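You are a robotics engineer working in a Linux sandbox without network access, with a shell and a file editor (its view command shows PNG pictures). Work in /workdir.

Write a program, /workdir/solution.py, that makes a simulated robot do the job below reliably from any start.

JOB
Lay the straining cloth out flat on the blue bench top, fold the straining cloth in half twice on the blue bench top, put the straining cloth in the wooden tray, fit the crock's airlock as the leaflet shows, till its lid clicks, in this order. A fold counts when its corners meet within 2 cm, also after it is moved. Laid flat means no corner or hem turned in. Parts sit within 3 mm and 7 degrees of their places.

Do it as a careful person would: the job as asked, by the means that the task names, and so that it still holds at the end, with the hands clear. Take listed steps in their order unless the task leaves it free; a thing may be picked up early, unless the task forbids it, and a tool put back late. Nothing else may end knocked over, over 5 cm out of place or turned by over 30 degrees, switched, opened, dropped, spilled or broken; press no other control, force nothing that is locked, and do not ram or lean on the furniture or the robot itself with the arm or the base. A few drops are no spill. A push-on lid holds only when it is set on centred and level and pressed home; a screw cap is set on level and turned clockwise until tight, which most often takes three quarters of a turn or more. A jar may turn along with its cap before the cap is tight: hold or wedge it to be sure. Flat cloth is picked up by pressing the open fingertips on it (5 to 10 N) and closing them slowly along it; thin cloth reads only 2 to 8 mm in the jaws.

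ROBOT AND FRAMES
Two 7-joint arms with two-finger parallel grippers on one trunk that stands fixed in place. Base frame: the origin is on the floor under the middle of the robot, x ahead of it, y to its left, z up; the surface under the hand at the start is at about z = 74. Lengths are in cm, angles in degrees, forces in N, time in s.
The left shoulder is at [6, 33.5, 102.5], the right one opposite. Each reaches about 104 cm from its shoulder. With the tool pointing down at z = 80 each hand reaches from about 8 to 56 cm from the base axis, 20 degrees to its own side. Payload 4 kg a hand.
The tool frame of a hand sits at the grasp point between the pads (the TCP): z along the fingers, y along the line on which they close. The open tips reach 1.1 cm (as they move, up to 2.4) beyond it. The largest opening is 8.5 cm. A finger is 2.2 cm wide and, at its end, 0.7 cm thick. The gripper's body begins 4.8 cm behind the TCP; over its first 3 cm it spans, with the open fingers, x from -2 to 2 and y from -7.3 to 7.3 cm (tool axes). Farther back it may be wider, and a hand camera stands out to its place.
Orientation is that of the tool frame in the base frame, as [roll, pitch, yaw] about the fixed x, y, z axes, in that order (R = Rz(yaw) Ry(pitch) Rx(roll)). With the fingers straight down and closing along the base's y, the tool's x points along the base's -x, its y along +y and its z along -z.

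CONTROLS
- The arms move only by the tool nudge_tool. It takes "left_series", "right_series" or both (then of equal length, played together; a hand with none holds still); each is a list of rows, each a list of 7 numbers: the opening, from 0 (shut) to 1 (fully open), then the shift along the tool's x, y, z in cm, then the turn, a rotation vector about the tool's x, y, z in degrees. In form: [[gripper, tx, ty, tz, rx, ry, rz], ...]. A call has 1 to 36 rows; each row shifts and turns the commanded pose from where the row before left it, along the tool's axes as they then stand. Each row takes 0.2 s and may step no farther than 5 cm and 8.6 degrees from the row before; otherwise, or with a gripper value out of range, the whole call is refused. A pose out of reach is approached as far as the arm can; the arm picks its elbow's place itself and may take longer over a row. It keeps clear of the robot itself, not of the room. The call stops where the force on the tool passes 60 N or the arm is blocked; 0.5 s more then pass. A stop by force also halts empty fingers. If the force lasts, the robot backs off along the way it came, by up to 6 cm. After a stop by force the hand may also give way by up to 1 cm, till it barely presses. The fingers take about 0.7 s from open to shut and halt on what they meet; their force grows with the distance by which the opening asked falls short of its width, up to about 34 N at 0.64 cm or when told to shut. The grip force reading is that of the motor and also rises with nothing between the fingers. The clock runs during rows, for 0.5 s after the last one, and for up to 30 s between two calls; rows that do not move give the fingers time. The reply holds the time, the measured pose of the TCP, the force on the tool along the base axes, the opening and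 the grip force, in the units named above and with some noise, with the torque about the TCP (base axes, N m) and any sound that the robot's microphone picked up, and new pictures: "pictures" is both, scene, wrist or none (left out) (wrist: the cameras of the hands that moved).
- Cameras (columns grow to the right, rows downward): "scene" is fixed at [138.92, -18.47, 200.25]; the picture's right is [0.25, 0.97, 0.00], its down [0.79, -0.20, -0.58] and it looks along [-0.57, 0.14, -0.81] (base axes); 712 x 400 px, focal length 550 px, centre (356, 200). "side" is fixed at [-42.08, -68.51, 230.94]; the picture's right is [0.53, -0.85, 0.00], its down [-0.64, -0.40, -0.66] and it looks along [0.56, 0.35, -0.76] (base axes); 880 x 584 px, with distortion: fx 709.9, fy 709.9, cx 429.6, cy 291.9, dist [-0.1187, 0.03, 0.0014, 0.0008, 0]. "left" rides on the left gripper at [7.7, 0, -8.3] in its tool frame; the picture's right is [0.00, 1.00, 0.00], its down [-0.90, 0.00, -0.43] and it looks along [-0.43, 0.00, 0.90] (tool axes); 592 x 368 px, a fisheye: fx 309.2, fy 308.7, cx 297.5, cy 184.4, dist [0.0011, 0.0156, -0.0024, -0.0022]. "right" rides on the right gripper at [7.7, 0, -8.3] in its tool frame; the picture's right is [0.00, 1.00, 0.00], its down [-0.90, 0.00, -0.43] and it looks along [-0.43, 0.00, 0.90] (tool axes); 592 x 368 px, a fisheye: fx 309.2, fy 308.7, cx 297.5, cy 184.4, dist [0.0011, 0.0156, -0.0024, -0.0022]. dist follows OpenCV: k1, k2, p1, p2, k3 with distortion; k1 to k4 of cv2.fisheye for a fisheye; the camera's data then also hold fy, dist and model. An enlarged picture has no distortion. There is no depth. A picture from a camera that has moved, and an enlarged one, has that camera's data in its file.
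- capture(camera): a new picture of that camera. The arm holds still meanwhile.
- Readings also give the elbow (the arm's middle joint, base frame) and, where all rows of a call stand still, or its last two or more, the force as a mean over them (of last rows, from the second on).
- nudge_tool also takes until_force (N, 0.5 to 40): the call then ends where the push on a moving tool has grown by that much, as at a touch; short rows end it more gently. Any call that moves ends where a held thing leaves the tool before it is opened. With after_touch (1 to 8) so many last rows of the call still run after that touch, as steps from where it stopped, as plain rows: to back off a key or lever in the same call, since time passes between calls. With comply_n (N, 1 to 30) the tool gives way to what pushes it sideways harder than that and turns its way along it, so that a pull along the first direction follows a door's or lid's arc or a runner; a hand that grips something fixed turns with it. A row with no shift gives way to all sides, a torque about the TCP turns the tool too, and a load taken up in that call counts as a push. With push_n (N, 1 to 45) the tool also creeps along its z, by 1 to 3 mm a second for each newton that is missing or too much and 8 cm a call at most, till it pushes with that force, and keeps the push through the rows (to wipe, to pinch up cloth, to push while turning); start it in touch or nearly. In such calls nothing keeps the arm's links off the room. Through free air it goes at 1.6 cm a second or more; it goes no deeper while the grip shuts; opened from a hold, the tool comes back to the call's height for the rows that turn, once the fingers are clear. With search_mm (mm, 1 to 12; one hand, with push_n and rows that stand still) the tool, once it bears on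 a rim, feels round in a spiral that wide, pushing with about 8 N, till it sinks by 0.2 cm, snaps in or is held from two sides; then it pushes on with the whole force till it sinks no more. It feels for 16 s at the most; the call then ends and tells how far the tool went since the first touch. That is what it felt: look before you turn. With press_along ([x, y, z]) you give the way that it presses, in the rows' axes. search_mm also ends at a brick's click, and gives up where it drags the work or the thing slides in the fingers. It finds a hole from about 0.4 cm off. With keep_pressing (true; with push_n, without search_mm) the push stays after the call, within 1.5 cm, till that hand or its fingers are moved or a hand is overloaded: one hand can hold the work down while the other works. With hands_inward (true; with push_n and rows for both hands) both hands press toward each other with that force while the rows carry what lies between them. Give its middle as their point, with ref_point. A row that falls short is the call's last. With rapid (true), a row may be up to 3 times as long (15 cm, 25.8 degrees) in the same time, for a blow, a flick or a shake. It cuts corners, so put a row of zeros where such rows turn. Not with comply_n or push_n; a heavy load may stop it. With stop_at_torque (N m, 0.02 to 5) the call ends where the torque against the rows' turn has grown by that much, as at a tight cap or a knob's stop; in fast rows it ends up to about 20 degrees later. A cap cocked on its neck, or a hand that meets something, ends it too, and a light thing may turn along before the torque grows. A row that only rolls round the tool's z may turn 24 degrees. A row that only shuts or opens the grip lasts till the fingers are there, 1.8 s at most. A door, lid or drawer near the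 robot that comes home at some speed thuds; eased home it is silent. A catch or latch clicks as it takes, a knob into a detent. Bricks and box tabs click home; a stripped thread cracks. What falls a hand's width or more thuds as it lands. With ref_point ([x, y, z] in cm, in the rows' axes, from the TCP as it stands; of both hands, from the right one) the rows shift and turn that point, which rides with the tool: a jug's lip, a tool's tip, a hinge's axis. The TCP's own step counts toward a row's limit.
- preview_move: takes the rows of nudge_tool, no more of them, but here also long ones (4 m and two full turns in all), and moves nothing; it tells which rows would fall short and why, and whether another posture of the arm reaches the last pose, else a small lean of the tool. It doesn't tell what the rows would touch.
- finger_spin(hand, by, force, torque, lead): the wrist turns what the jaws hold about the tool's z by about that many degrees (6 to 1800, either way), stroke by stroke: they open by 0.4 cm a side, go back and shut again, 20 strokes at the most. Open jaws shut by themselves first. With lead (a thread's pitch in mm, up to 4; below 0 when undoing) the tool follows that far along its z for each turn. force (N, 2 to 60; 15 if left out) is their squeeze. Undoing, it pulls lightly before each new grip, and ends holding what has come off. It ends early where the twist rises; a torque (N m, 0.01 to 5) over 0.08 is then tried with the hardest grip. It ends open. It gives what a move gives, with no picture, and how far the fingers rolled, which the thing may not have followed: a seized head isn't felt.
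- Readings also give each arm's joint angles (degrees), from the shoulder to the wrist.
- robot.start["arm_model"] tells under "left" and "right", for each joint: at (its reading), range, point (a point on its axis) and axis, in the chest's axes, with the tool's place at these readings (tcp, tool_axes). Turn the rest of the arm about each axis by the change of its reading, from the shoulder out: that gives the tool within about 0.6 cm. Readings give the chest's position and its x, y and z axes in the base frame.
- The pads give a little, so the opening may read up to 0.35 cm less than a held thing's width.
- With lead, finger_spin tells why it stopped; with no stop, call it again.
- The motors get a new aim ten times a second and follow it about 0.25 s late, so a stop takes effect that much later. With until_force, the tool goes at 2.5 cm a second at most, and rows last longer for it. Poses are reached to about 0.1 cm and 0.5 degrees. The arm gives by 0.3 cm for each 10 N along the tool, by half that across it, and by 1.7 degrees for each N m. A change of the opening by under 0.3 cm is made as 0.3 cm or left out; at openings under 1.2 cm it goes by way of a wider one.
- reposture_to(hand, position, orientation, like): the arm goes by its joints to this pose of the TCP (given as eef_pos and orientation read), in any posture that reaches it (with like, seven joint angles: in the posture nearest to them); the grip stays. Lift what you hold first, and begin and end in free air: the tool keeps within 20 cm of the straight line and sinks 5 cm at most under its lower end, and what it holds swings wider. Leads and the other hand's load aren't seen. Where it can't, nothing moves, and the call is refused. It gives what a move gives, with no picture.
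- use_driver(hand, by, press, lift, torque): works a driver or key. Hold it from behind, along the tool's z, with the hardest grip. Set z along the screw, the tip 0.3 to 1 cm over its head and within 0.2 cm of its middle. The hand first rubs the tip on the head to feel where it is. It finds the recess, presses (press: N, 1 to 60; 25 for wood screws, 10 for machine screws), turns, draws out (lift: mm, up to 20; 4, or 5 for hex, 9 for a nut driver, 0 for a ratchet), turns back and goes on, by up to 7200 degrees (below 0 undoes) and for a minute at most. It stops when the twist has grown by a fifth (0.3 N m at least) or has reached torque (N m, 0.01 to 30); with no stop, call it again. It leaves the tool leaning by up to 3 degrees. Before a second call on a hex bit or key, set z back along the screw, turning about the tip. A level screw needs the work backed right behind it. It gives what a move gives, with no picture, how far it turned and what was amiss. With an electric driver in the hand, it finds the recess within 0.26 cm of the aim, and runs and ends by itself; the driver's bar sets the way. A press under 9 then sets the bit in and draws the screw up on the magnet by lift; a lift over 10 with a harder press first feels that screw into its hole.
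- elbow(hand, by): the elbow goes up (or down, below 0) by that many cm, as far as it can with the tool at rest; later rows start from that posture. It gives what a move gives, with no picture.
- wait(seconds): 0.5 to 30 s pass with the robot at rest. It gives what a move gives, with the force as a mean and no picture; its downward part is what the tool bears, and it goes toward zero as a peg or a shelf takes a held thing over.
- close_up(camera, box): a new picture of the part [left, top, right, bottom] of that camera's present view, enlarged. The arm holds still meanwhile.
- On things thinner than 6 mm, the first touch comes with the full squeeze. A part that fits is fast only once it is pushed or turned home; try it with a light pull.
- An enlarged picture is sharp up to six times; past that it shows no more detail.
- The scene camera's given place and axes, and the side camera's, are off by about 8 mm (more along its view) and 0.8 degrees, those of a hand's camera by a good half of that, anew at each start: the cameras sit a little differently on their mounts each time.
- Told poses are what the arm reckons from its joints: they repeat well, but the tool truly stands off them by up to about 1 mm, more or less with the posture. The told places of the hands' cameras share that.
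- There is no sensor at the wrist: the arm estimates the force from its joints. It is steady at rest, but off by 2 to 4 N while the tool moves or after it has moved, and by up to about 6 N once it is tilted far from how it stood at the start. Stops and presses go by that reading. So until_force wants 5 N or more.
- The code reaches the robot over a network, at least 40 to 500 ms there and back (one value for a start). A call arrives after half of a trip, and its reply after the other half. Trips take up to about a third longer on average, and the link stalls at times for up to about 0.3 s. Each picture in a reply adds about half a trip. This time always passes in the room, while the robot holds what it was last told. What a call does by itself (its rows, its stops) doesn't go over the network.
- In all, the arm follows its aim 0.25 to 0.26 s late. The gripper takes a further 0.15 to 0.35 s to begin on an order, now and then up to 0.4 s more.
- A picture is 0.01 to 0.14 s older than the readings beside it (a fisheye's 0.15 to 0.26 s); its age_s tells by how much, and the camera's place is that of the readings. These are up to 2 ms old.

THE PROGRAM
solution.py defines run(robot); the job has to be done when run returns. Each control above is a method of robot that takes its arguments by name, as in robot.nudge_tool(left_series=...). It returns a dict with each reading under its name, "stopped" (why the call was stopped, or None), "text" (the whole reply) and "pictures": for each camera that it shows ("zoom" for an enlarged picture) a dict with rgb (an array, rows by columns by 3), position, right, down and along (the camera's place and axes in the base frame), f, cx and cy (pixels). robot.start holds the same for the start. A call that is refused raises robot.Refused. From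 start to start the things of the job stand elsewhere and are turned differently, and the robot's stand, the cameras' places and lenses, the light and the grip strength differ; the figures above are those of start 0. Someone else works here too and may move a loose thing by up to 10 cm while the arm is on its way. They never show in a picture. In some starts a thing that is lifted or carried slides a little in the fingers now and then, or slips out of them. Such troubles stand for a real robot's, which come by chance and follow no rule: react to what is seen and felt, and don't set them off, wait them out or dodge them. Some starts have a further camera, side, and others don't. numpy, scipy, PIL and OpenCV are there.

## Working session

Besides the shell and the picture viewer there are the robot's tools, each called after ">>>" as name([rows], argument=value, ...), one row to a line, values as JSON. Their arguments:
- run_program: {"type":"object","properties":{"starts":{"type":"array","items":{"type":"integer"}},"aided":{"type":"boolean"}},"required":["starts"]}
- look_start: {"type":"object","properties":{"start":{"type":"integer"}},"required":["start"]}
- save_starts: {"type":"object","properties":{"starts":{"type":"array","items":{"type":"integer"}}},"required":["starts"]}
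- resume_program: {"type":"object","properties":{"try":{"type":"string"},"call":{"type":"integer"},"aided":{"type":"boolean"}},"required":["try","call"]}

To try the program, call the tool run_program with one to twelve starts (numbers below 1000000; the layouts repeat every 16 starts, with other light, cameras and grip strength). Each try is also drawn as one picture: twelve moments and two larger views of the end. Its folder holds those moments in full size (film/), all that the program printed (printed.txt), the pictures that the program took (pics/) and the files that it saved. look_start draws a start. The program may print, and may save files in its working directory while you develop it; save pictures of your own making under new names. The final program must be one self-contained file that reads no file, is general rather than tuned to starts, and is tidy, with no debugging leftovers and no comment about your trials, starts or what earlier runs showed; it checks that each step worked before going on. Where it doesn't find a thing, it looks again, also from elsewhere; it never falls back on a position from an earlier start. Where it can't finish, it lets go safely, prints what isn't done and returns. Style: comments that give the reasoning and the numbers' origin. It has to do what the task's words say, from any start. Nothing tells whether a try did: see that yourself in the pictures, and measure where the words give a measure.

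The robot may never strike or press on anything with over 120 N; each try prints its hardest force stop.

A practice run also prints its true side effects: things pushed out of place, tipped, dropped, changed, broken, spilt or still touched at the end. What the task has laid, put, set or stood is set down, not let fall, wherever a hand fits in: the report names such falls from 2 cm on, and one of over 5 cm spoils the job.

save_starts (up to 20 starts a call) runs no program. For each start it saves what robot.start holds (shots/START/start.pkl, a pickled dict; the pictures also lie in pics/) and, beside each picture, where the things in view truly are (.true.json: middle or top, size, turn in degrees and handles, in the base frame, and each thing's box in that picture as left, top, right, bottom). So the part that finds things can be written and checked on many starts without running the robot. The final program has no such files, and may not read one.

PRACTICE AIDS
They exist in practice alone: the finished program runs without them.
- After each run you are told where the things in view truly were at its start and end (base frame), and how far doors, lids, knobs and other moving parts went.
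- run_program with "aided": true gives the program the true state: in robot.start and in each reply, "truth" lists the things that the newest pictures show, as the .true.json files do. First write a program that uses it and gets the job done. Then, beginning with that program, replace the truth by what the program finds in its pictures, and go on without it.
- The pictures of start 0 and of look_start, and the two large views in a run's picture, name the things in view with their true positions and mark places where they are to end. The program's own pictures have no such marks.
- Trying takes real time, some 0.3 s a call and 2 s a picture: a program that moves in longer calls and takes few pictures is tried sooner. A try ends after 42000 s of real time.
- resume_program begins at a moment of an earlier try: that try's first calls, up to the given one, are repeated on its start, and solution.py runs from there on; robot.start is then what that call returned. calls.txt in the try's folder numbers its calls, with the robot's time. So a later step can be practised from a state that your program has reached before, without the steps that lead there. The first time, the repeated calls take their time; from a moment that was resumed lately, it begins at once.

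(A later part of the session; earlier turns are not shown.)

View /workdir/v/a.png

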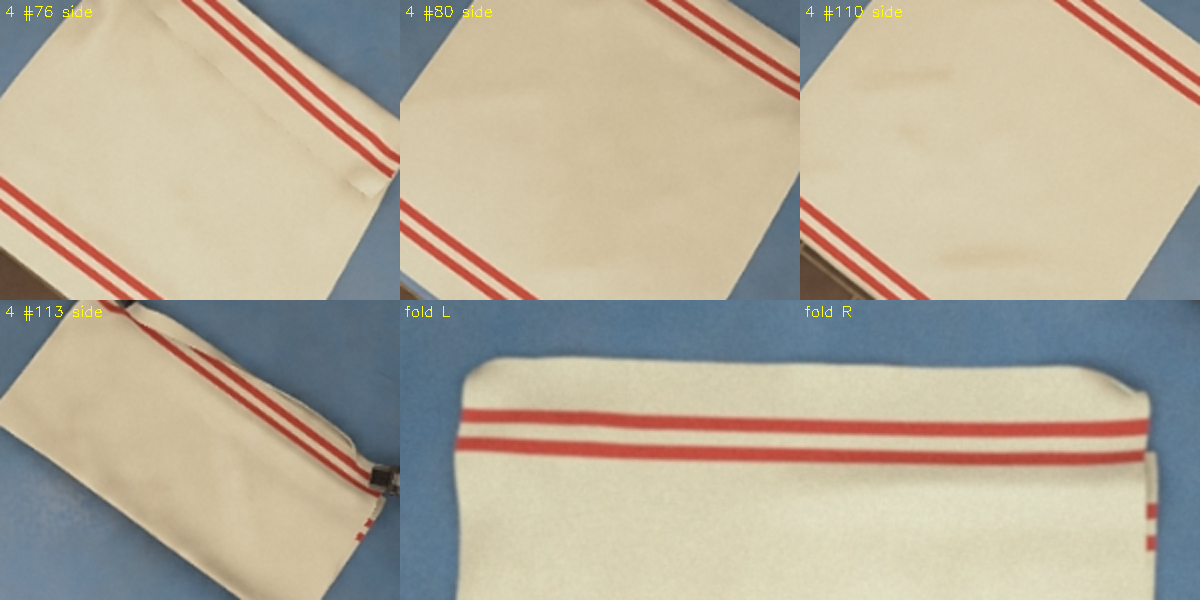

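```bash
cd /workdir; ls; wc -l src/*; cat src/a_geom.py src/b_arms.py
```

```text
__pycache__
chk.py
cm.py
dev
dv.py
kin.py
log.txt
mk.sh
mock.py
mock2.py
mont.py
pics
r.sh
runs
shots
show.py
sl.py
solution.py
src
start0
sum7.py
t1.py
t2.py
t3.py
v
  189 src/a_geom.py
  141 src/b_arms.py
  185 src/c_see.py
  142 src/d_find.py
   44 src/e_circle.py
  109 src/f_cloth_see.py
  139 src/g_site.py
  432 src/h_cloth.py
  256 src/i_airlock.py
   46 src/j_run.py
 1683 total
"""Lay the straining cloth flat, fold it twice, put it in the tray, then fit the crock's airlock.

Everything is found with the two hand cameras. Lengths are in cm, angles in degrees, forces in N, all in the
base frame. "Near" and "far" are as the robot sees them.
"""
import math
from collections import namedtuple

import cv2
import numpy as np
from scipy import ndimage as ndi
from scipy.cluster.hierarchy import fcluster, linkage
from scipy.optimize import least_squares, minimize
from scipy.spatial.transform import Rotation as Rot

HANDS = ('left', 'right')
SIDE = {'left': 1, 'right': -1}
AHEAD, LEFT, UP = np.eye(3)

# From the robot's description.
TOP = 74.0                              # the bench top
OPEN = 8.5                              # largest opening
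TIP = 2.4                               # shut fingertips beyond the tool point
FINGER_HALF, FINGER_THICK = 1.1, 0.7
CAMERA = np.array([7.7, 0, -8.3])       # hand camera in the tool frame
CAMERA_TILT = 25.5                      # its axis against the fingers
# From the arm model: the wrist lies 31 cm behind the tool point, and the elbow's range keeps it between 24 and
# 73.5 cm from the shoulder. A few cm are kept in hand at either end.
WRIST, NEAREST, FARTHEST = 31.0, 29.0, 69.0


class Trouble(Exception):
    """A step did not do what it should."""


# ------------------------------------------------------------------------------------------------ geometry

def unit(v):
    v = np.asarray(v, float)
    return v / (np.linalg.norm(v) + 1e-9)


def distance(a, b):
    return np.linalg.norm(np.asarray(a) - np.asarray(b), axis=-1)


def heading(angle):
    return np.array([math.cos(math.radians(angle)), math.sin(math.radians(angle))])


def angle_of(v):
    return math.degrees(math.atan2(v[1], v[0]))


def wrap(angle, period=360):
    return (angle + period / 2) % period - period / 2


def across(v):
    """v turned a quarter to the left."""
    return np.array([-v[1], v[0]])


def turned(axis, angle):
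    return Rot.from_rotvec(unit(axis) * angle, degrees=True).as_matrix()


def spun(points, angle):
    return np.asarray(points) @ turned(UP, angle)[:2, :2].T


def angle_between(R0, R1):
    return math.degrees(Rot.from_matrix(R0.T @ R1).magnitude())


def grid(reach, step):
    """Offsets that fill a square."""
    line = np.arange(-reach, reach + step / 2, step)
    return np.stack(np.meshgrid(line, line), -1).reshape(-1, 2)


# ---------------------------------------------------------------------------------------------- hand poses

# A waypoint: tool point, tool axes, opening and least number of rows. None keeps what there is.
Way = namedtuple('Way', 'p R gap rows', defaults=(None, None, None, 1))


def shoulder(hand):
    return np.array([6, 33.5 * SIDE[hand], 102.5])


def downward(azimuth=0.0, lean=0.0):
    """Fingers down, the camera toward the azimuth, and the fingers leaning that way too."""
    return turned(UP, azimuth) @ turned(LEFT, -lean) @ np.diag([1.0, -1, -1])


def sideways(hand, dip, roll=0.0, toe=0.0):
    """Fingers toward the other hand, dip below level and toe toward the far side.

    At roll 0 the pads face up and down and the camera is on the far side; rolling to -180 takes it round
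    underneath, the way that the edge of a cloth turns as it is folded away from the robot.
    """
    s = SIDE[hand]
    return turned(UP, s * toe) @ turned(AHEAD, s * (dip - 90)) @ downward(-s * roll)


def swing_and_roll(hand, R):
    """R as a swing of the fingers from straight down and a roll about them, which follows the last joint."""
    axis = np.cross(-UP, R[:, 2])
    swing = unit(axis) * math.degrees(math.atan2(np.linalg.norm(axis), -R[2, 2]))
    azimuth = angle_of(Rot.from_rotvec(-swing, degrees=True).apply(R[:, 0]))
    return np.r_[swing, wrap(-SIDE[hand] * azimuth + 22) - 22]


def from_swing_and_roll(hand, turn):
    return Rot.from_rotvec(turn[:3], degrees=True).as_matrix() @ downward(-SIDE[hand] * turn[3])


def tip_length(gap):
    """The fingers move on a linkage: 2.4 cm beyond the tool point when shut, 1.1 when open."""
    return np.interp(gap, [0, 2.6, 4.24, 6.45, OPEN], [TIP, 2.38, 2.22, 1.79, 1.09])


def tip_at(tip, R, gap=None, rows=1):
    """The waypoint at which the fingers, when shut, end at tip."""
    return Way(np.asarray(tip, float) - TIP * R[:, 2], R, gap, rows)


def above(xy, height, R, gap=0.0):
    """The waypoint with the middle of the fingertips over xy and their lowest edge so high over the bench."""
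    lowest = FINGER_HALF * abs(R[2, 0]) + (gap / 2 + FINGER_THICK) * abs(R[2, 1])
    return Way(np.r_[xy, TOP + height + lowest] - tip_length(gap) * R[:, 2], R, gap)


def touching(xy, height, R, gap=0.0):
    """As above, but with that end of leaning fingertips over xy which touches first."""
    return above(xy + R[:2, 0] * FINGER_HALF * np.clip(R[2, 0] / 0.1, -1, 1), height, R, gap)


def strain(hand, way):
    """By how many cm the arm would have to stretch or fold too far."""
    span = distance(way.p - WRIST * way.R[:, 2], shoulder(hand))
    return max(0.0, span - FARTHEST, NEAREST - span)


def drawn_in(hand, way):
    """The waypoint, moved level toward the shoulder as far as the arm needs."""
    inward = unit((shoulder(hand) - way.p + WRIST * way.R[:, 2]) * (1, 1, 0))
    return min((way._replace(p=way.p + inward * k) for k in range(25)), key=lambda each: strain(hand, each))


def within_reach(hand, tip, R, toward=None):
    """R, with the fingers leaned away from the shoulder, or in a given direction, as little as reaches tip."""
    axis = np.cross(np.asarray(tip) - shoulder(hand) if toward is None else toward, UP)
    for lean in range(0, 57, 2):
        leaned = turned(axis, lean) @ R
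        if distance(tip - (TIP + WRIST) * leaned[:, 2], shoulder(hand)) < FARTHEST:
            break
    return leaned


def hand_balls(way):
    """Centres and radii of balls that cover fingers, linkage, body, wrist and cameras."""
    gap = way.gap or 0.0
    tip = tip_length(gap)
    finger = [(gap / 2 + 0.3, tip - 0.8, 1.1), (gap / 2 + 0.6, tip - 2.5, 1.3), (gap / 2 + 1.3, tip - 4.5, 1.7),
              (3.6 + gap * 0.2, -5.0, 2.0), (3.6 + gap * 0.2, -7.0, 2.1)]
    balls = np.array([(0, s * y, z, r) for s in (1, -1) for y, z, r in finger]
                     + [(0, 0, -9, 4.0), (0, 0, -13, 4.5), (0, 0, -18, 4.7), (0, 0, -24, 4.7), (0, 0, -30, 5.0),
                        (8.2, 0, -9.0, 2.6), (5.5, 2.5, -15.5, 2.6), (5.5, -2.5, -15.5, 2.6)])
    return way.p + balls[:, :3] @ way.R.T, balls[:, 3]


def clearance(way, posts):
    """Least gap between a hand and upright cylinders (x, y, radius, top)."""
    centres, radii = hand_balls(way)
    least = 99.0
    for x, y, radius, top in posts:
        beside, over = distance(centres[:, :2], (x, y)) - radius, centres[:, 2] - top
        gaps = np.where((beside > 0) & (over > 0), np.hypot(beside, over), np.maximum(beside, over))
        least = min(least, (gaps - radii).min())
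    return least


def hands_apart(one, other):
    (a, ra), (b, rb) = hand_balls(one), hand_balls(other)
    return (distance(a[:, None], b[None]) - ra[:, None] - rb[None]).min()


# -------------------------------------------------------------------------------------------------- motion

class Arms:
    """Turns waypoints in the base frame into the rows of nudge_tool, and keeps track of what was commanded."""

    # Above the crock and out of the other hand's way, with the upper arm leaning forward: where it stands
    # upright, the shoulder's joints line up and swing.
    REST = {hand: Way(np.array([49.0, 31 * SIDE[hand], 102]), downward(), OPEN) for hand in HANDS}

    def __init__(self, robot):
        self.robot, self.last = robot, robot.start
        self.opening = {hand: min(OPEN, self.gap(hand)) for hand in HANDS}
        self.p, self.R, self.turn = {}, {}, {}
        for hand in HANDS:
            self.aim_from(hand, *self.pose(hand)[:2], roll=self.joints(hand)[6])

    def pose(self, hand):
        R = Rot.from_euler('xyz', self.last[hand + '_orientation'], degrees=True).as_matrix()
        return Way(np.array(self.last[hand + '_eef_pos'], float), R, self.gap(hand))

    def joints(self, hand):
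        return np.array(self.last[hand + '_joint angles'], float)

    def gap(self, hand):
        return self.last[hand + '_finger_gap']

    def tip(self, hand):
        return self.p[hand] + TIP * self.R[hand][:, 2]

    def aim_from(self, hand, p, R, roll=None):
        """Take p and R as the commanded pose, with the roll that is nearest to the one so far."""
        turn = swing_and_roll(hand, R)
        roll = self.turn[hand][3] if roll is None else roll
        turn[3] = roll + wrap(turn[3] - roll)
        self.p[hand], self.R[hand], self.turn[hand] = p, R, turn

    def shifted(self, hand, by, gap=None, rows=1):
        return Way(self.p[hand] + by, None, gap, rows)

    def raised(self, hand, z):
        return Way(drawn_in(hand, Way(self.p[hand] + UP * max(0.0, z - self.p[hand][2]), self.R[hand])).p)

    def rows_to(self, ways, step):
        """Rows that take each hand straight to its waypoint, all hands arriving together."""
        ends, count = {}, 1
        for hand, way in ways.items():
            p = self.p[hand] if way.p is None else way.p
            turn = self.turn[hand] if way.R is None else swing_and_roll(hand, way.R)
            tenths = [from_swing_and_roll(hand, each) for each in np.linspace(self.turn[hand], turn, 11)]
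            angle = 10 * max(map(angle_between, tenths, tenths[1:]))        # a row may turn 8.6 degrees
            count = max(count, way.rows, math.ceil(distance(p, self.p[hand]) / step), math.ceil(angle / 8.3))
            ends[hand] = (p, turn)
        rows = {hand: [] for hand in ways}
        for hand, (p, turn) in ends.items():
            if ways[hand].gap is not None:
                self.opening[hand] = float(np.clip(ways[hand].gap, 0, OPEN))
            for each in np.linspace(self.turn[hand], turn, count + 1)[1:]:
                R = from_swing_and_roll(hand, each)
                rotation = Rot.from_matrix(self.R[hand].T @ R).as_rotvec(degrees=True)
                row = np.r_[self.opening[hand] / OPEN, self.R[hand].T @ (p - self.p[hand]) / count, rotation]
                rows[hand].append(row.tolist())
                self.R[hand] = R
            self.p[hand], self.turn[hand] = p, turn
        return rows

    def play(self, plan, step=4.8, **options):
        """Play a list of waypoints for each hand. Returns why the call was stopped, if it was."""
        rows = {hand: [] for hand in plan}
        for ways in zip(*plan.values()):
            for hand, more in self.rows_to(dict(zip(plan, ways)), step).items():
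                rows[hand] += more
        count = len(next(iter(rows.values())))
        size = math.ceil(count / math.ceil(count / 36))
        for first in range(0, count, size):
            series = {hand + '_series': rows[hand][first:first + size] for hand in plan}
            self.last = self.robot.nudge_tool(**series, **options)
            if self.last['stopped']:
                break
        if self.last['stopped'] or 'push_n' in options:
            for hand in plan:
                p, R = self.pose(hand)[:2]
                # Along the tool the arm gives 0.3 cm for 10 N, and the pads a little more.
                give = 0.04 * (R[:, 2] @ self.last[hand + '_contact_force']) if 'push_n' in options else 0.0
                steady = angle_between(R, self.R[hand]) < 3
                self.aim_from(hand, p - give * R[:, 2], self.R[hand] if steady else R,
                              roll=None if steady else self.joints(hand)[6] - 40)
        return self.last['stopped']

    def go(self, plan, step=4.8, within=0.6):
        """A move through free air, checked against the readings and corrected."""
        stopped = self.play(plan, step)
        aims = {hand: Way(self.p[hand], self.R[hand]) for hand in plan}
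        for attempt in range(4):
            if stopped:
                raise Trouble('a move was stopped: ' + stopped[:80])
            errors = {hand: max(distance(self.pose(hand).p, aim.p),
                                angle_between(self.pose(hand).R, aim.R) * within / 1.5)
                      for hand, aim in aims.items()}
            off = [hand for hand in plan if errors[hand] > within]
            if not off:
                return
            if attempt == 3:
                break
            if attempt:                                 # the first time, the arm may just be late
                for hand in off:
                    self.aim_from(hand, *self.pose(hand)[:2])
            stopped = self.play({hand: [aims[hand]] for hand in off}, min(step, 3))
        for hand in off:
            self.aim_from(hand, *self.pose(hand)[:2])
        if max(errors.values()) > 1.5:
            raise Trouble('the %s hand did not get where it should' % off[0])

    def straighten(self, hand):
        """If shoulder or wrist have wandered into another posture, go back to elbow up and wrist bent down."""
        q = self.joints(hand)
        if q[1] > 0 and q[5] > 0 and abs(q[2]) < 50 and abs(q[4]) < 80:
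            return
        rest = self.REST[hand]
        orientation = Rot.from_matrix(rest.R).as_euler('xyz', degrees=True)
        try:
            self.last = self.robot.reposture_to(hand=hand, position=rest.p.tolist(), orientation=orientation.tolist(),
                                                like=[0, 20, 0, 85, 0, 75, 0])
        except self.robot.Refused:
            return
        self.aim_from(hand, *self.pose(hand)[:2], roll=0)

    def rest(self, hands=HANDS):
        self.play({hand: [self.raised(hand, 98), self.REST[hand]] for hand in hands})
        for hand in hands:
            self.straighten(hand)
        self.go({hand: [self.REST[hand]] for hand in hands})

    def squeeze(self, hands):
        """On thin cloth the fingers often halt with a weak grip; easing them and shutting again gives the full one."""
        for _ in range(3):
            weak = [hand for hand in hands if self.last[hand + '_gripper_force'] < 18]
            if weak:
                self.play({hand: [Way(gap=max(0.33, self.gap(hand) + 0.08), rows=3), Way(gap=0, rows=3)]
                           for hand in weak})
```

```bash
cd /workdir; cat src/c_see.py src/f_cloth_see.py src/g_site.py
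```

```text
# ------------------------------------------------------------------------------------------------- cameras

class Picture:
    """A picture taken from a hand's pose, the camera moved by its mount's error (shift and turn, tool frame)."""

    def __init__(self, data, pose, error=np.zeros(6)):
        self.data, self.rgb, self.pose = data, data['rgb'], pose
        self.position = np.asarray(data['position']) + pose.R @ error[:3]
        axes = np.c_[data['right'], data['down'], data['along']]
        self.axes = Rot.from_rotvec(pose.R @ error[3:], degrees=True).as_matrix() @ axes

    def project(self, points):
        x, y, z = np.moveaxis((np.asarray(points) - self.position) @ self.axes, -1, 0)
        data = self.data
        if data.get('model') == 'fisheye':
            radius = np.hypot(x, y) + 1e-9
            angle = np.arctan2(radius, z)
            scale = angle * (1 + sum(k * angle ** (2 * n + 2) for n, k in enumerate(data['dist']))) / radius
        else:
            scale = 1 / np.maximum(z, 1e-3)
        return np.stack([data['cx'] + data['f'] * x * scale, data['cy'] + data.get('fy', data['f']) * y * scale], -1)

    def on_level(self, points, z):
        """Where points seem to lie if they are taken to be at the height z."""
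        rays = np.asarray(points) - self.position
        return self.position[:2] + rays[..., :2] * (z - self.position[2]) / rays[..., 2:]


def sample(image, rows, columns):
    return ndi.map_coordinates(image, [rows, columns], order=1, mode='nearest')


def mount_error(data, pose):
    """The error of a hand camera's told place, from where the pads of the open fingers show in its picture.

    Work is done close to the fingers, and there this leaves less than 1 mm.
    """
    # Outline of a pad in the tool frame: outer front edge, tip, inner edge of the tip, inner back edge. The
    # tip's front corner is rounded, so the outline runs a quarter of a cm inside the pad's full width.
    corners = np.array([(0.84, 5.11, 0.35), (0.84, 5.11, 1.05), (0.84, 4.26, 1.05), (-1.1, 4.26, 1.05),
                        (-1.1, 4.26, -2.5)])
    points, ahead = [], []
    for s in (1, -1):
        for a, b, count in zip(corners * (1, s, 1), corners[1:] * (1, s, 1), (4, 6, 12, 16)):
            points += [a + (b - a) * k for k in np.linspace(0.2, 0.8, count)]
            ahead += [unit(b - a) * 0.05 * s] * count
    R, told = pose.R, Picture(data, pose)
    points = pose.p + np.array(points) @ R.T
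    along = told.project(points + np.array(ahead) @ R.T) - told.project(points)
    outward = np.c_[-along[:, 1], along[:, 0]] / np.linalg.norm(along, axis=1)[:, None]
    light = cv2.GaussianBlur(data['rgb'].max(2).astype(np.float32) + 15, (0, 0), 0.8)

    def brightening(image, pixels, width):
        outer, inner = pixels + outward * width, pixels - outward * width
        return sample(image, outer[..., 1], outer[..., 0]) - sample(image, inner[..., 1], inner[..., 0])

    # A coarse search over shifts of three times the stated error, then a fit to the edges themselves.
    best, error = -1, None
    for depth in np.arange(-1.6, 1.61, 0.2):
        shifts = np.c_[grid(1.3, 0.07), np.full(len(grid(1.3, 0.07)), depth)] @ told.axes.T
        scores = np.clip(brightening(np.log(light), told.project(points - shifts[:, None]), 2.5), -0.3, 0.4).mean(1)
        if scores.max() > best:
            best, error = scores.max(), np.r_[R.T @ shifts[scores.argmax()], 0, 0, 0]
    for reach in (4, 3):
        pixels = Picture(data, pose, error).project(points)
        steps = np.arange(-reach, reach + 0.01, 0.1)
        rise = brightening(light, pixels + steps[:, None, None] * outward, 0.7)
        edges, clear = pixels + steps[rise.argmax(0), None] * outward, rise.max(0) > 8

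        def misfit(e):
            off = ((Picture(data, pose, e).project(points) - edges) * outward).sum(1)
            return np.r_[off * clear, e / 0.33]         # the mounts are good to about 0.33 cm and degrees an axis

        error = least_squares(misfit, error, loss='soft_l1').x
    return error


def disk(radius):
    return cv2.getStructuringElement(cv2.MORPH_ELLIPSE, (2 * round(radius) + 1,) * 2)


def largest(mask):
    labels, count = ndi.label(mask)
    return labels == np.bincount(labels[mask]).argmax() if count else mask


class Plan:
    """A picture seen from straight above, as if everything in it lay at the height z."""

    def __init__(self, picture, centre, half, z=TOP, density=10):
        self.picture, self.z, self.density = picture, z, density
        self.origin = np.asarray(centre[:2], float) - half
        rows, columns = (np.ones(2) * half * 2 * density).astype(int)
        self.points = self.place(np.stack(np.mgrid[:rows, :columns], -1))
        points = np.dstack([self.points, np.full((rows, columns), z)])
        pixels = picture.project(points).astype(np.float32)
        self.rgb = cv2.remap(picture.rgb, pixels[..., 0], pixels[..., 1], cv2.INTER_LINEAR,
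                             borderMode=cv2.BORDER_REPLICATE)
        self.seen = ((pixels > 1) & (pixels < np.array(picture.rgb.shape[1::-1]) - 2)).all(2)
        rays = (points - picture.position) / distance(points, picture.position)[..., None]
        for ball, radius in list(zip(*hand_balls(picture.pose)))[:10]:      # the hand's own fingers
            self.seen &= rays @ unit(ball - picture.position) < math.cos(radius / distance(ball, picture.position))
        # Colours are log ratios, which shade doesn't change, and the bench's blue takes out the camera's cast:
        # against white it has 0.28 more blue and 0.18 more green than red.
        light = np.log(cv2.GaussianBlur(self.rgb.astype(np.float32), (0, 0), 0.8) + 3)
        ratios = light[..., :1] - light[..., [2, 1]]
        blue = (ratios[..., 0] < -0.12) & self.seen
        cast = np.median(ratios[blue], 0) + (0.28, 0.18) if blue.mean() > 0.05 else (0, 0)
        self.warm, self.red = np.moveaxis(ratios - cast, -1, 0)
        self.hue, self.strength = np.degrees(np.arctan2(self.red, self.warm)), np.hypot(self.red, self.warm)
        self.light = light.max(2) - (np.median(light.max(2)[blue]) if blue.any() else light.mean())

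    def place(self, cells):
        return self.origin + np.asarray(cells) / self.density

    def at(self, layer, points):
        cells = (np.asarray(points) - self.origin) * self.density
        return sample(layer.astype(np.float32), cells[..., 0], cells[..., 1])

    def coloured(self, hues, least):
        return (self.hue > hues[0]) & (self.hue < hues[1]) & (self.strength > least) & self.seen

    def bench(self):
        return (self.warm < -0.08) & (self.red > -0.42) & (self.light > -0.8) & self.seen

    def morph(self, mask, operation, radius):
        return cv2.morphologyEx(mask.astype(np.uint8), operation, disk(radius * self.density)) > 0

    def rim(self, mask):
        contours = cv2.findContours(mask.astype(np.uint8), cv2.RETR_EXTERNAL, cv2.CHAIN_APPROX_NONE)[0]
        return self.place(max(contours, key=len)[:, 0, ::-1])

    def hidden_by(self, posts):
        """What upright cylinders (x, y, radius, top) cover in this view."""
        mask = np.zeros(self.seen.shape, np.uint8)
        for x, y, radius, top in posts:
            rings = [np.r_[(x, y) + radius * heading(a), z] for a in range(0, 360, 30) for z in (TOP, top)]
            cells = (self.picture.on_level(rings, self.z) - self.origin) * self.density
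            cv2.fillConvexPoly(mask, cv2.convexHull(cells[:, ::-1].round().astype(np.int32)), 1)
        return mask > 0


class Eyes:
    """The two hand cameras."""

    def __init__(self, arms):
        self.arms = arms
        self.error = {hand: np.zeros(6) for hand in HANDS}
        # Whole pictures with the fingers wide open.
        self.plain = {hand: [Picture(arms.robot.start['pictures'][hand], arms.pose(hand))] for hand in HANDS}

    def viewpoint(self, hand, position, azimuth=0.0, lean=CAMERA_TILT):
        """The waypoint that puts the camera at position, or as near to it as the arm reaches."""
        R = downward(azimuth, lean)
        return drawn_in(hand, Way(np.asarray(position, float) - R @ CAMERA, R, OPEN))

    def aim(self, ways):
        """Go up, over to the waypoints, and let the arms come to rest: a picture is up to 0.26 s old."""
        self.arms.go({hand: [self.arms.raised(hand, 100), way, Way()] for hand, way in ways.items()})

    def whole(self, hand):
        data = self.arms.robot.capture(camera=hand)['pictures'][hand]
        picture = Picture(data, self.arms.pose(hand), self.error[hand])
        if picture.pose.gap > OPEN - 0.1:
            self.plain[hand].append(picture)
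        return picture

    def calibrate(self, hand):
        """Returns the pictures taken so far, corrected. In their mean the background fades and the fingers stay."""
        last, mean = self.plain[hand][-1], np.mean([each.rgb for each in self.plain[hand]], 0)
        self.error[hand] = mount_error(dict(last.data, rgb=mean), last.pose)
        self.plain[hand] = [Picture(each.data, each.pose, self.error[hand]) for each in self.plain[hand]]
        return self.plain[hand][1:]

    def enlarged(self, hand, centre, half):
        """An enlarged picture of the level square around centre."""
        pose, earlier = self.arms.pose(hand), self.plain[hand][0]
        square = np.asarray(centre) + np.c_[grid(half, half), np.zeros(9)]
        pixels = earlier.project(earlier.pose.p + (square - pose.p) @ pose.R @ earlier.pose.R.T)
        size = np.array(earlier.rgb.shape[1::-1])
        low = np.clip(pixels.min(0), 0, size - 40)
        box = np.r_[low, np.clip(pixels.max(0), low + 40, size)].astype(int)
        reply = self.arms.robot.close_up(camera=hand, box=box.tolist())
        return Picture(reply['pictures']['zoom'], pose, self.error[hand])

# ------------------------------------------------------------------------------------------ seeing the cloth

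WIDTH, LENGTH = 34.4, 38.5              # along the hems and between them
STRIPE = 3.9                            # from a hem to the middle of its pair of stripes
WHOLE = [(LENGTH, WIDTH), (WIDTH, LENGTH)]

# Corners go near left, near right, far right, far left. size is (depth, width), as it should be; a gap is how
# far the cloth falls short of a corner, and spill how far it sticks out of the rectangle.
Outline = namedtuple('Outline', 'corners angle size gaps spill')


def sides_of(outline):
    """Lengths of the near, right, far and left side, less what they should be."""
    return distance(outline.corners, np.roll(outline.corners, -1, 0)) - np.tile(outline.size[::-1], 2)


def cloth_mask(plan, allowed):
    """The largest patch of cream with red stripes, out to the sharpest edge round it."""
    allowed = allowed & plan.seen
    stripes = plan.coloured((30, 70), 0.3) & allowed
    pale = (plan.warm > 0.05) & (plan.strength < 0.42) & (abs(plan.red) < 0.16) & (plan.light > -0.7) & allowed
    core = largest(plan.morph(ndi.binary_fill_holes(plan.morph(pale | stripes, cv2.MORPH_CLOSE, 0.3)),
                              cv2.MORPH_OPEN, 1.0))
    if (core & pale).sum() < 50 * plan.density ** 2:
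        return None
    # Glare turns the blue top grey, so only what is nearly as warm as the cloth, or clearly blue, is sure.
    cream, zone = np.median(plan.warm[core & pale]), plan.morph(core, cv2.MORPH_DILATE, 1.6)
    markers = np.zeros(core.shape, np.int32)
    wood = plan.morph(plan.coloured((5, 28), 0.45), cv2.MORPH_OPEN, 0.5)
    markers[(plan.warm < cream - 0.28) | wood | ~allowed | ~zone] = 1
    markers[plan.morph((pale & (plan.warm > cream - 0.08) | stripes) & zone, cv2.MORPH_ERODE, 0.1)] = 2
    grown = cv2.watershed(np.ascontiguousarray(plan.rgb), markers) == 2
    return ndi.binary_fill_holes(largest(plan.morph(grown, cv2.MORPH_OPEN, 0.2)))


class Cloth:
    """The cloth as one picture shows it, as far as it lies on the bench."""

    def __init__(self, plan, mask, edge):
        self.plan, self.mask = plan, mask
        self.open = mask.sum() / plan.density ** 2 / (WIDTH * LENGTH)
        self.centre = plan.points[mask].mean(0)
        rim = plan.rim(mask)
        self.rim = rim[rim[:, 0] > edge + 0.6]          # where it hangs over the edge, its own doesn't show
        red = plan.coloured((30, 70), 0.3) & plan.morph(mask, cv2.MORPH_ERODE, 0.2)
        self.stripes = plan.points[::2, ::2][red[::2, ::2]]

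    def outline(self, sizes):
        """The rectangle of one of the sizes that most of the rim and the stripes agree with."""
        line, best = np.arange(-60, 60, 0.1), None

        def tally(places, blur):
            return ndi.gaussian_filter1d(np.histogram(places, np.r_[line, 60])[0].astype(float), blur * 10)

        for angle in np.arange(-45, 45, 0.5):
            rim, stripes = (spun(points - self.centre, -angle) for points in (self.rim, self.stripes))
            rims, reds = [tally(each, 0.4) for each in rim.T], [tally(each, 0.9) for each in stripes.T]
            for size in sizes:
                score, middle = 0, []
                for span, edges, red in zip(size, rims, reds):
                    def at(values, offset):
                        return np.interp(line + offset, line, values)

                    below = np.cumsum(edges)
                    outside = at(below, -span / 2 - 1) + below[-1] - at(below, span / 2 + 1)
                    votes = at(edges, -span / 2) + at(edges, span / 2) - 0.08 * outside
                    if span == LENGTH:
                        votes += at(red, STRIPE - span / 2) + at(red, span / 2 - STRIPE)
                    score += votes.max()
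                    middle.append(line[votes.argmax()] + 0.05)
                if best is None or score > best[0]:
                    best = (score, angle, np.array(size), np.array(middle))
        _, angle, size, middle = best
        rim = spun(self.rim - self.centre, -angle) - middle
        corners = np.array([self.corner(size / 2 - rim * signs, size) * -signs + size / 2 * signs
                            for signs in np.array([(-1, 1), (-1, -1), (1, -1), (1, 1)])])
        gaps = distance(rim[:, None], corners).min(0)
        return Outline(self.centre + spun(corners + middle, angle), angle, size, gaps, (abs(rim) - size / 2).max())

    @staticmethod
    def corner(rim, size):
        """Where the two sides meet, with the rim given from the rectangle's corner inward. Cloth shears a little."""
        corner = np.zeros(2)
        for axis in (0, 1):
            along, off = rim[:, 1 - axis], rim[:, axis]
            near = (along > 2.5) & (along < min(14, size[1 - axis] - 2.5)) & (abs(off) < 2)
            if near.sum() > 70:
                line = np.polyfit(along[near], off[near], 1)
                if abs(line[0]) < 0.15 and np.std(off[near] - np.polyval(line, along[near])) < 0.2:
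                    corner[axis] = line[1]
        return corner

    def hem_ends(self):
        """Both ends of the longest run of stripes that shows, left one first, with the way it runs there."""
        if len(self.stripes) < 20:
            return None
        tree = linkage(self.stripes, 'single')
        runs = fcluster(tree, max(4.5, tree[-1, 2] - 0.01), 'distance')     # two hems at most; folds hide a few cm
        found = []
        for run in set(runs):
            points = self.stripes[runs == run]
            apart = distance(points[:, None], points[None])
            ends = [(points[apart[end] < 2.5].mean(0), unit(points[end] - points[apart[end] < 6].mean(0)))
                    for end in np.unravel_index(apart.argmax(), apart.shape)]
            found.append((apart.max(), sorted(ends, key=lambda end: -end[0][1])))
        length, ends = max(found, key=lambda each: each[0])
        return ends if length > 10 else None


# ------------------------------------------------------------------------------------------------ the bench

class Site:
    """The bench and what stands on it, as last seen."""

    def __init__(self, robot):
        self.arms = Arms(robot)
        self.eyes = Eyes(self.arms)
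        self.bench = self.tray = self.heap = self.cloth_y = None
        self.things = {}

    def survey(self):
        """Find everything with both cameras, from further places if the first two don't show it all."""
        eyes = self.eyes
        for count, (x, y, turn) in enumerate([(52, 21, 90), (52, 21, 0), (62, 36, 0), (48, 36, 0), (62, 16, 0)]):
            eyes.aim({hand: eyes.viewpoint(hand, (x, y * SIDE[hand], 122), -turn * SIDE[hand]) for hand in HANDS})
            for hand in HANDS:
                eyes.whole(hand)
            if count == 0:
                continue
            left, right = (eyes.calibrate(hand) for hand in HANDS)
            self.bench = bench = find_bench(left)
            if bench:
                self.tray = next(filter(None, (find_tray(picture, bench) for picture in right[::-1])), None)
                self.things = {}
                self.heap = self.cloth_in(right[-1], (bench.left + bench.right) / 2) or self.heap
            if bench and self.tray and self.heap:
                self.cloth_y = self.heap.centre[1]
                self.things = find_things(left, bench, [(*xy, 1.5, TOP + 4) for xy in self.heap.rim[::20]])
                if len(self.things) == len(LOOKS):
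                    break
        if 'crock' not in self.things:
            raise Trouble('bench, tray, cloth and crock are not all to be seen')
        self.measure_edge()

    def measure_edge(self):
        """The fingers will work 3 mm from the bench's edge, so it is measured from close by."""
        for y in self.cloth_y + np.array([-16, -28, -4]):
            edge = self.bench.edge
            self.eyes.aim({'right': self.eyes.viewpoint('right', (edge + 8, y, TOP + 25), lean=10)})
            picture = self.eyes.enlarged('right', (edge, y, TOP), 10)
            edge = edge_near(picture, edge, y + np.arange(-8, 8.1, 0.5), 2.5)
            if edge is not None:
                self.bench = self.bench._replace(edge=edge)
                return
        raise Trouble("the bench's edge is not to be seen")

    def posts(self):
        return posts_of(self.things) + tray_posts(self.tray)

    def cloth_in(self, picture, y, z=TOP + 0.1):
        """The cloth on the bench around y, if the picture shows it."""
        edge, right, left = self.bench
        plan = Plan(picture, (edge + 21, y), 27, z)
        posts = posts_of(self.things)
        if self.tray:
            posts += tray_posts(self.tray) + [(*self.tray.centre, TRAY_SIDE / 2, TRAY_TOP)]
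        xs, ys = np.moveaxis(plan.points, -1, 0)
        leaflet = (xs > edge + LEAFLET - 1) & (ys > (left + right) / 2 + 6)
        mask = cloth_mask(plan, (xs > edge + 0.3) & (ys > right + 0.3) & ~leaflet & ~plan.hidden_by(posts))
        return None if mask is None else Cloth(plan, mask, edge)

    def see_cloth(self):
        """The cloth from above, with the camera turned and set off so that its fingers are out of the way."""
        edge, right, left = self.bench
        places = [self.cloth_y, right + 63, right + 35]
        while places:
            y = places.pop(0)
            self.eyes.aim({'left': Arms.REST['left'],
                           'right': self.eyes.viewpoint('right', (edge + 19, y - 12, TOP + 52), 90)})
            picture = self.eyes.enlarged('right', (edge + 21, y, TOP), 27)
            cloth = self.cloth_in(picture, y)
            if cloth is None:
                continue
            if abs(cloth.rim[:, 1] - y).max() > 26 and abs(cloth.centre[1] - y) > 3 and places:
                places[0] = cloth.centre[1]             # it runs out of the picture
                continue
            # From this height the camera's tilt is worth 3 mm; the bench's edge in the same picture takes it out.
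            covered = cloth.rim[cloth.rim[:, 0] < edge + 2, 1]
            free = [line for line in y + np.arange(-26, 26, 0.5) if not (abs(covered - line) < 1.5).any()]
            seen = edge_near(picture, edge, free, 1.2) if len(free) > 8 else None
            if seen is not None:
                picture.position[0] += edge - seen
            self.cloth_y = cloth.centre[1]
            return self.cloth_in(picture, y, TOP + (0.1 if cloth.open > 0.45 else 0.6)) or cloth
        raise Trouble('the cloth is not to be seen on the bench')

    def see_things(self, skip, gap=OPEN):
        """Find the crock and the small things anew, from two sides."""
        edge, _, left = self.bench
        pictures = []
        for x, y in ((18, -44), (24, -22)):
            self.eyes.aim({'left': self.eyes.viewpoint('left', (edge + x, left + y, 122))._replace(gap=gap)})
            pictures.append(self.eyes.whole('left'))
        things = find_things(pictures, self.bench, skip=skip)
        if 'crock' not in things:
            raise Trouble('the crock is not to be seen')
        self.things = things

    def see_tray(self):
        """Find the tray anew, first where it should be. Returns the picture."""
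        edge, right, _ = self.bench
        for x, y in (self.tray.centre, (edge + 42, right + 25), (edge + 28, right + 45)):
            self.eyes.aim({'left': Arms.REST['left'], 'right': self.eyes.viewpoint('right', (x - 9, y, 122))})
            picture = self.eyes.whole('right')
            tray = find_tray(picture, self.bench)
            if tray:
                self.tray = tray
                return picture
        raise Trouble('the tray is not to be seen')

    def move_tray(self, centre, angle, avoid=None):
        """Slide the tray by its left wall, taking hold away from the points to avoid. Returns a picture of it."""
        arms = self.arms
        for _ in range(4):
            picture = self.see_tray()
            tray = self.tray
            if distance(tray.centre, centre) < 2.5 and abs(tray.angle - angle) < 8:
                return picture

            def wall(along, centre=tray.centre, angle=tray.angle):
                return centre + spun((along, (tray.size[1] - TRAY_WALL) / 2), angle)

            along = -6 if avoid is None else max((-6, -9, -3, 0),
                                                 key=lambda along: min(3.5, distance(avoid, wall(along)).min()))
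            # Leaning forward, the hand reaches the back of the bench.
            start, R = wall(along), downward(tray.angle, 32)
            arms.go({'right': [above(start, height, R, 3.4) for height in (20, 5)]})
            if not arms.play({'right': [above(start, 1.6, R, 3.4)]}, 0.5, until_force=10):
                arms.play({'right': [Way(gap=0), Way()]})
            if abs(arms.gap('right') - TRAY_WALL) < 0.5:
                ways = [above(wall(along, tray.centre + (centre - tray.centre) * k, turn), 1.75, downward(turn, 32))
                        for k, turn in zip(np.linspace(0, 1, 5), np.linspace(tray.angle, angle, 5))]
                if not arms.play({'right': ways + [above(wall(along, centre, angle), 1.6, ways[-1].R)]}, 2.2):
                    self.tray = tray._replace(centre=np.array(centre), angle=angle)
            arms.play({'right': [Way(gap=3.0), Way(), arms.shifted('right', 6 * UP)]}, 3)
        raise Trouble('the tray could not be moved')
```

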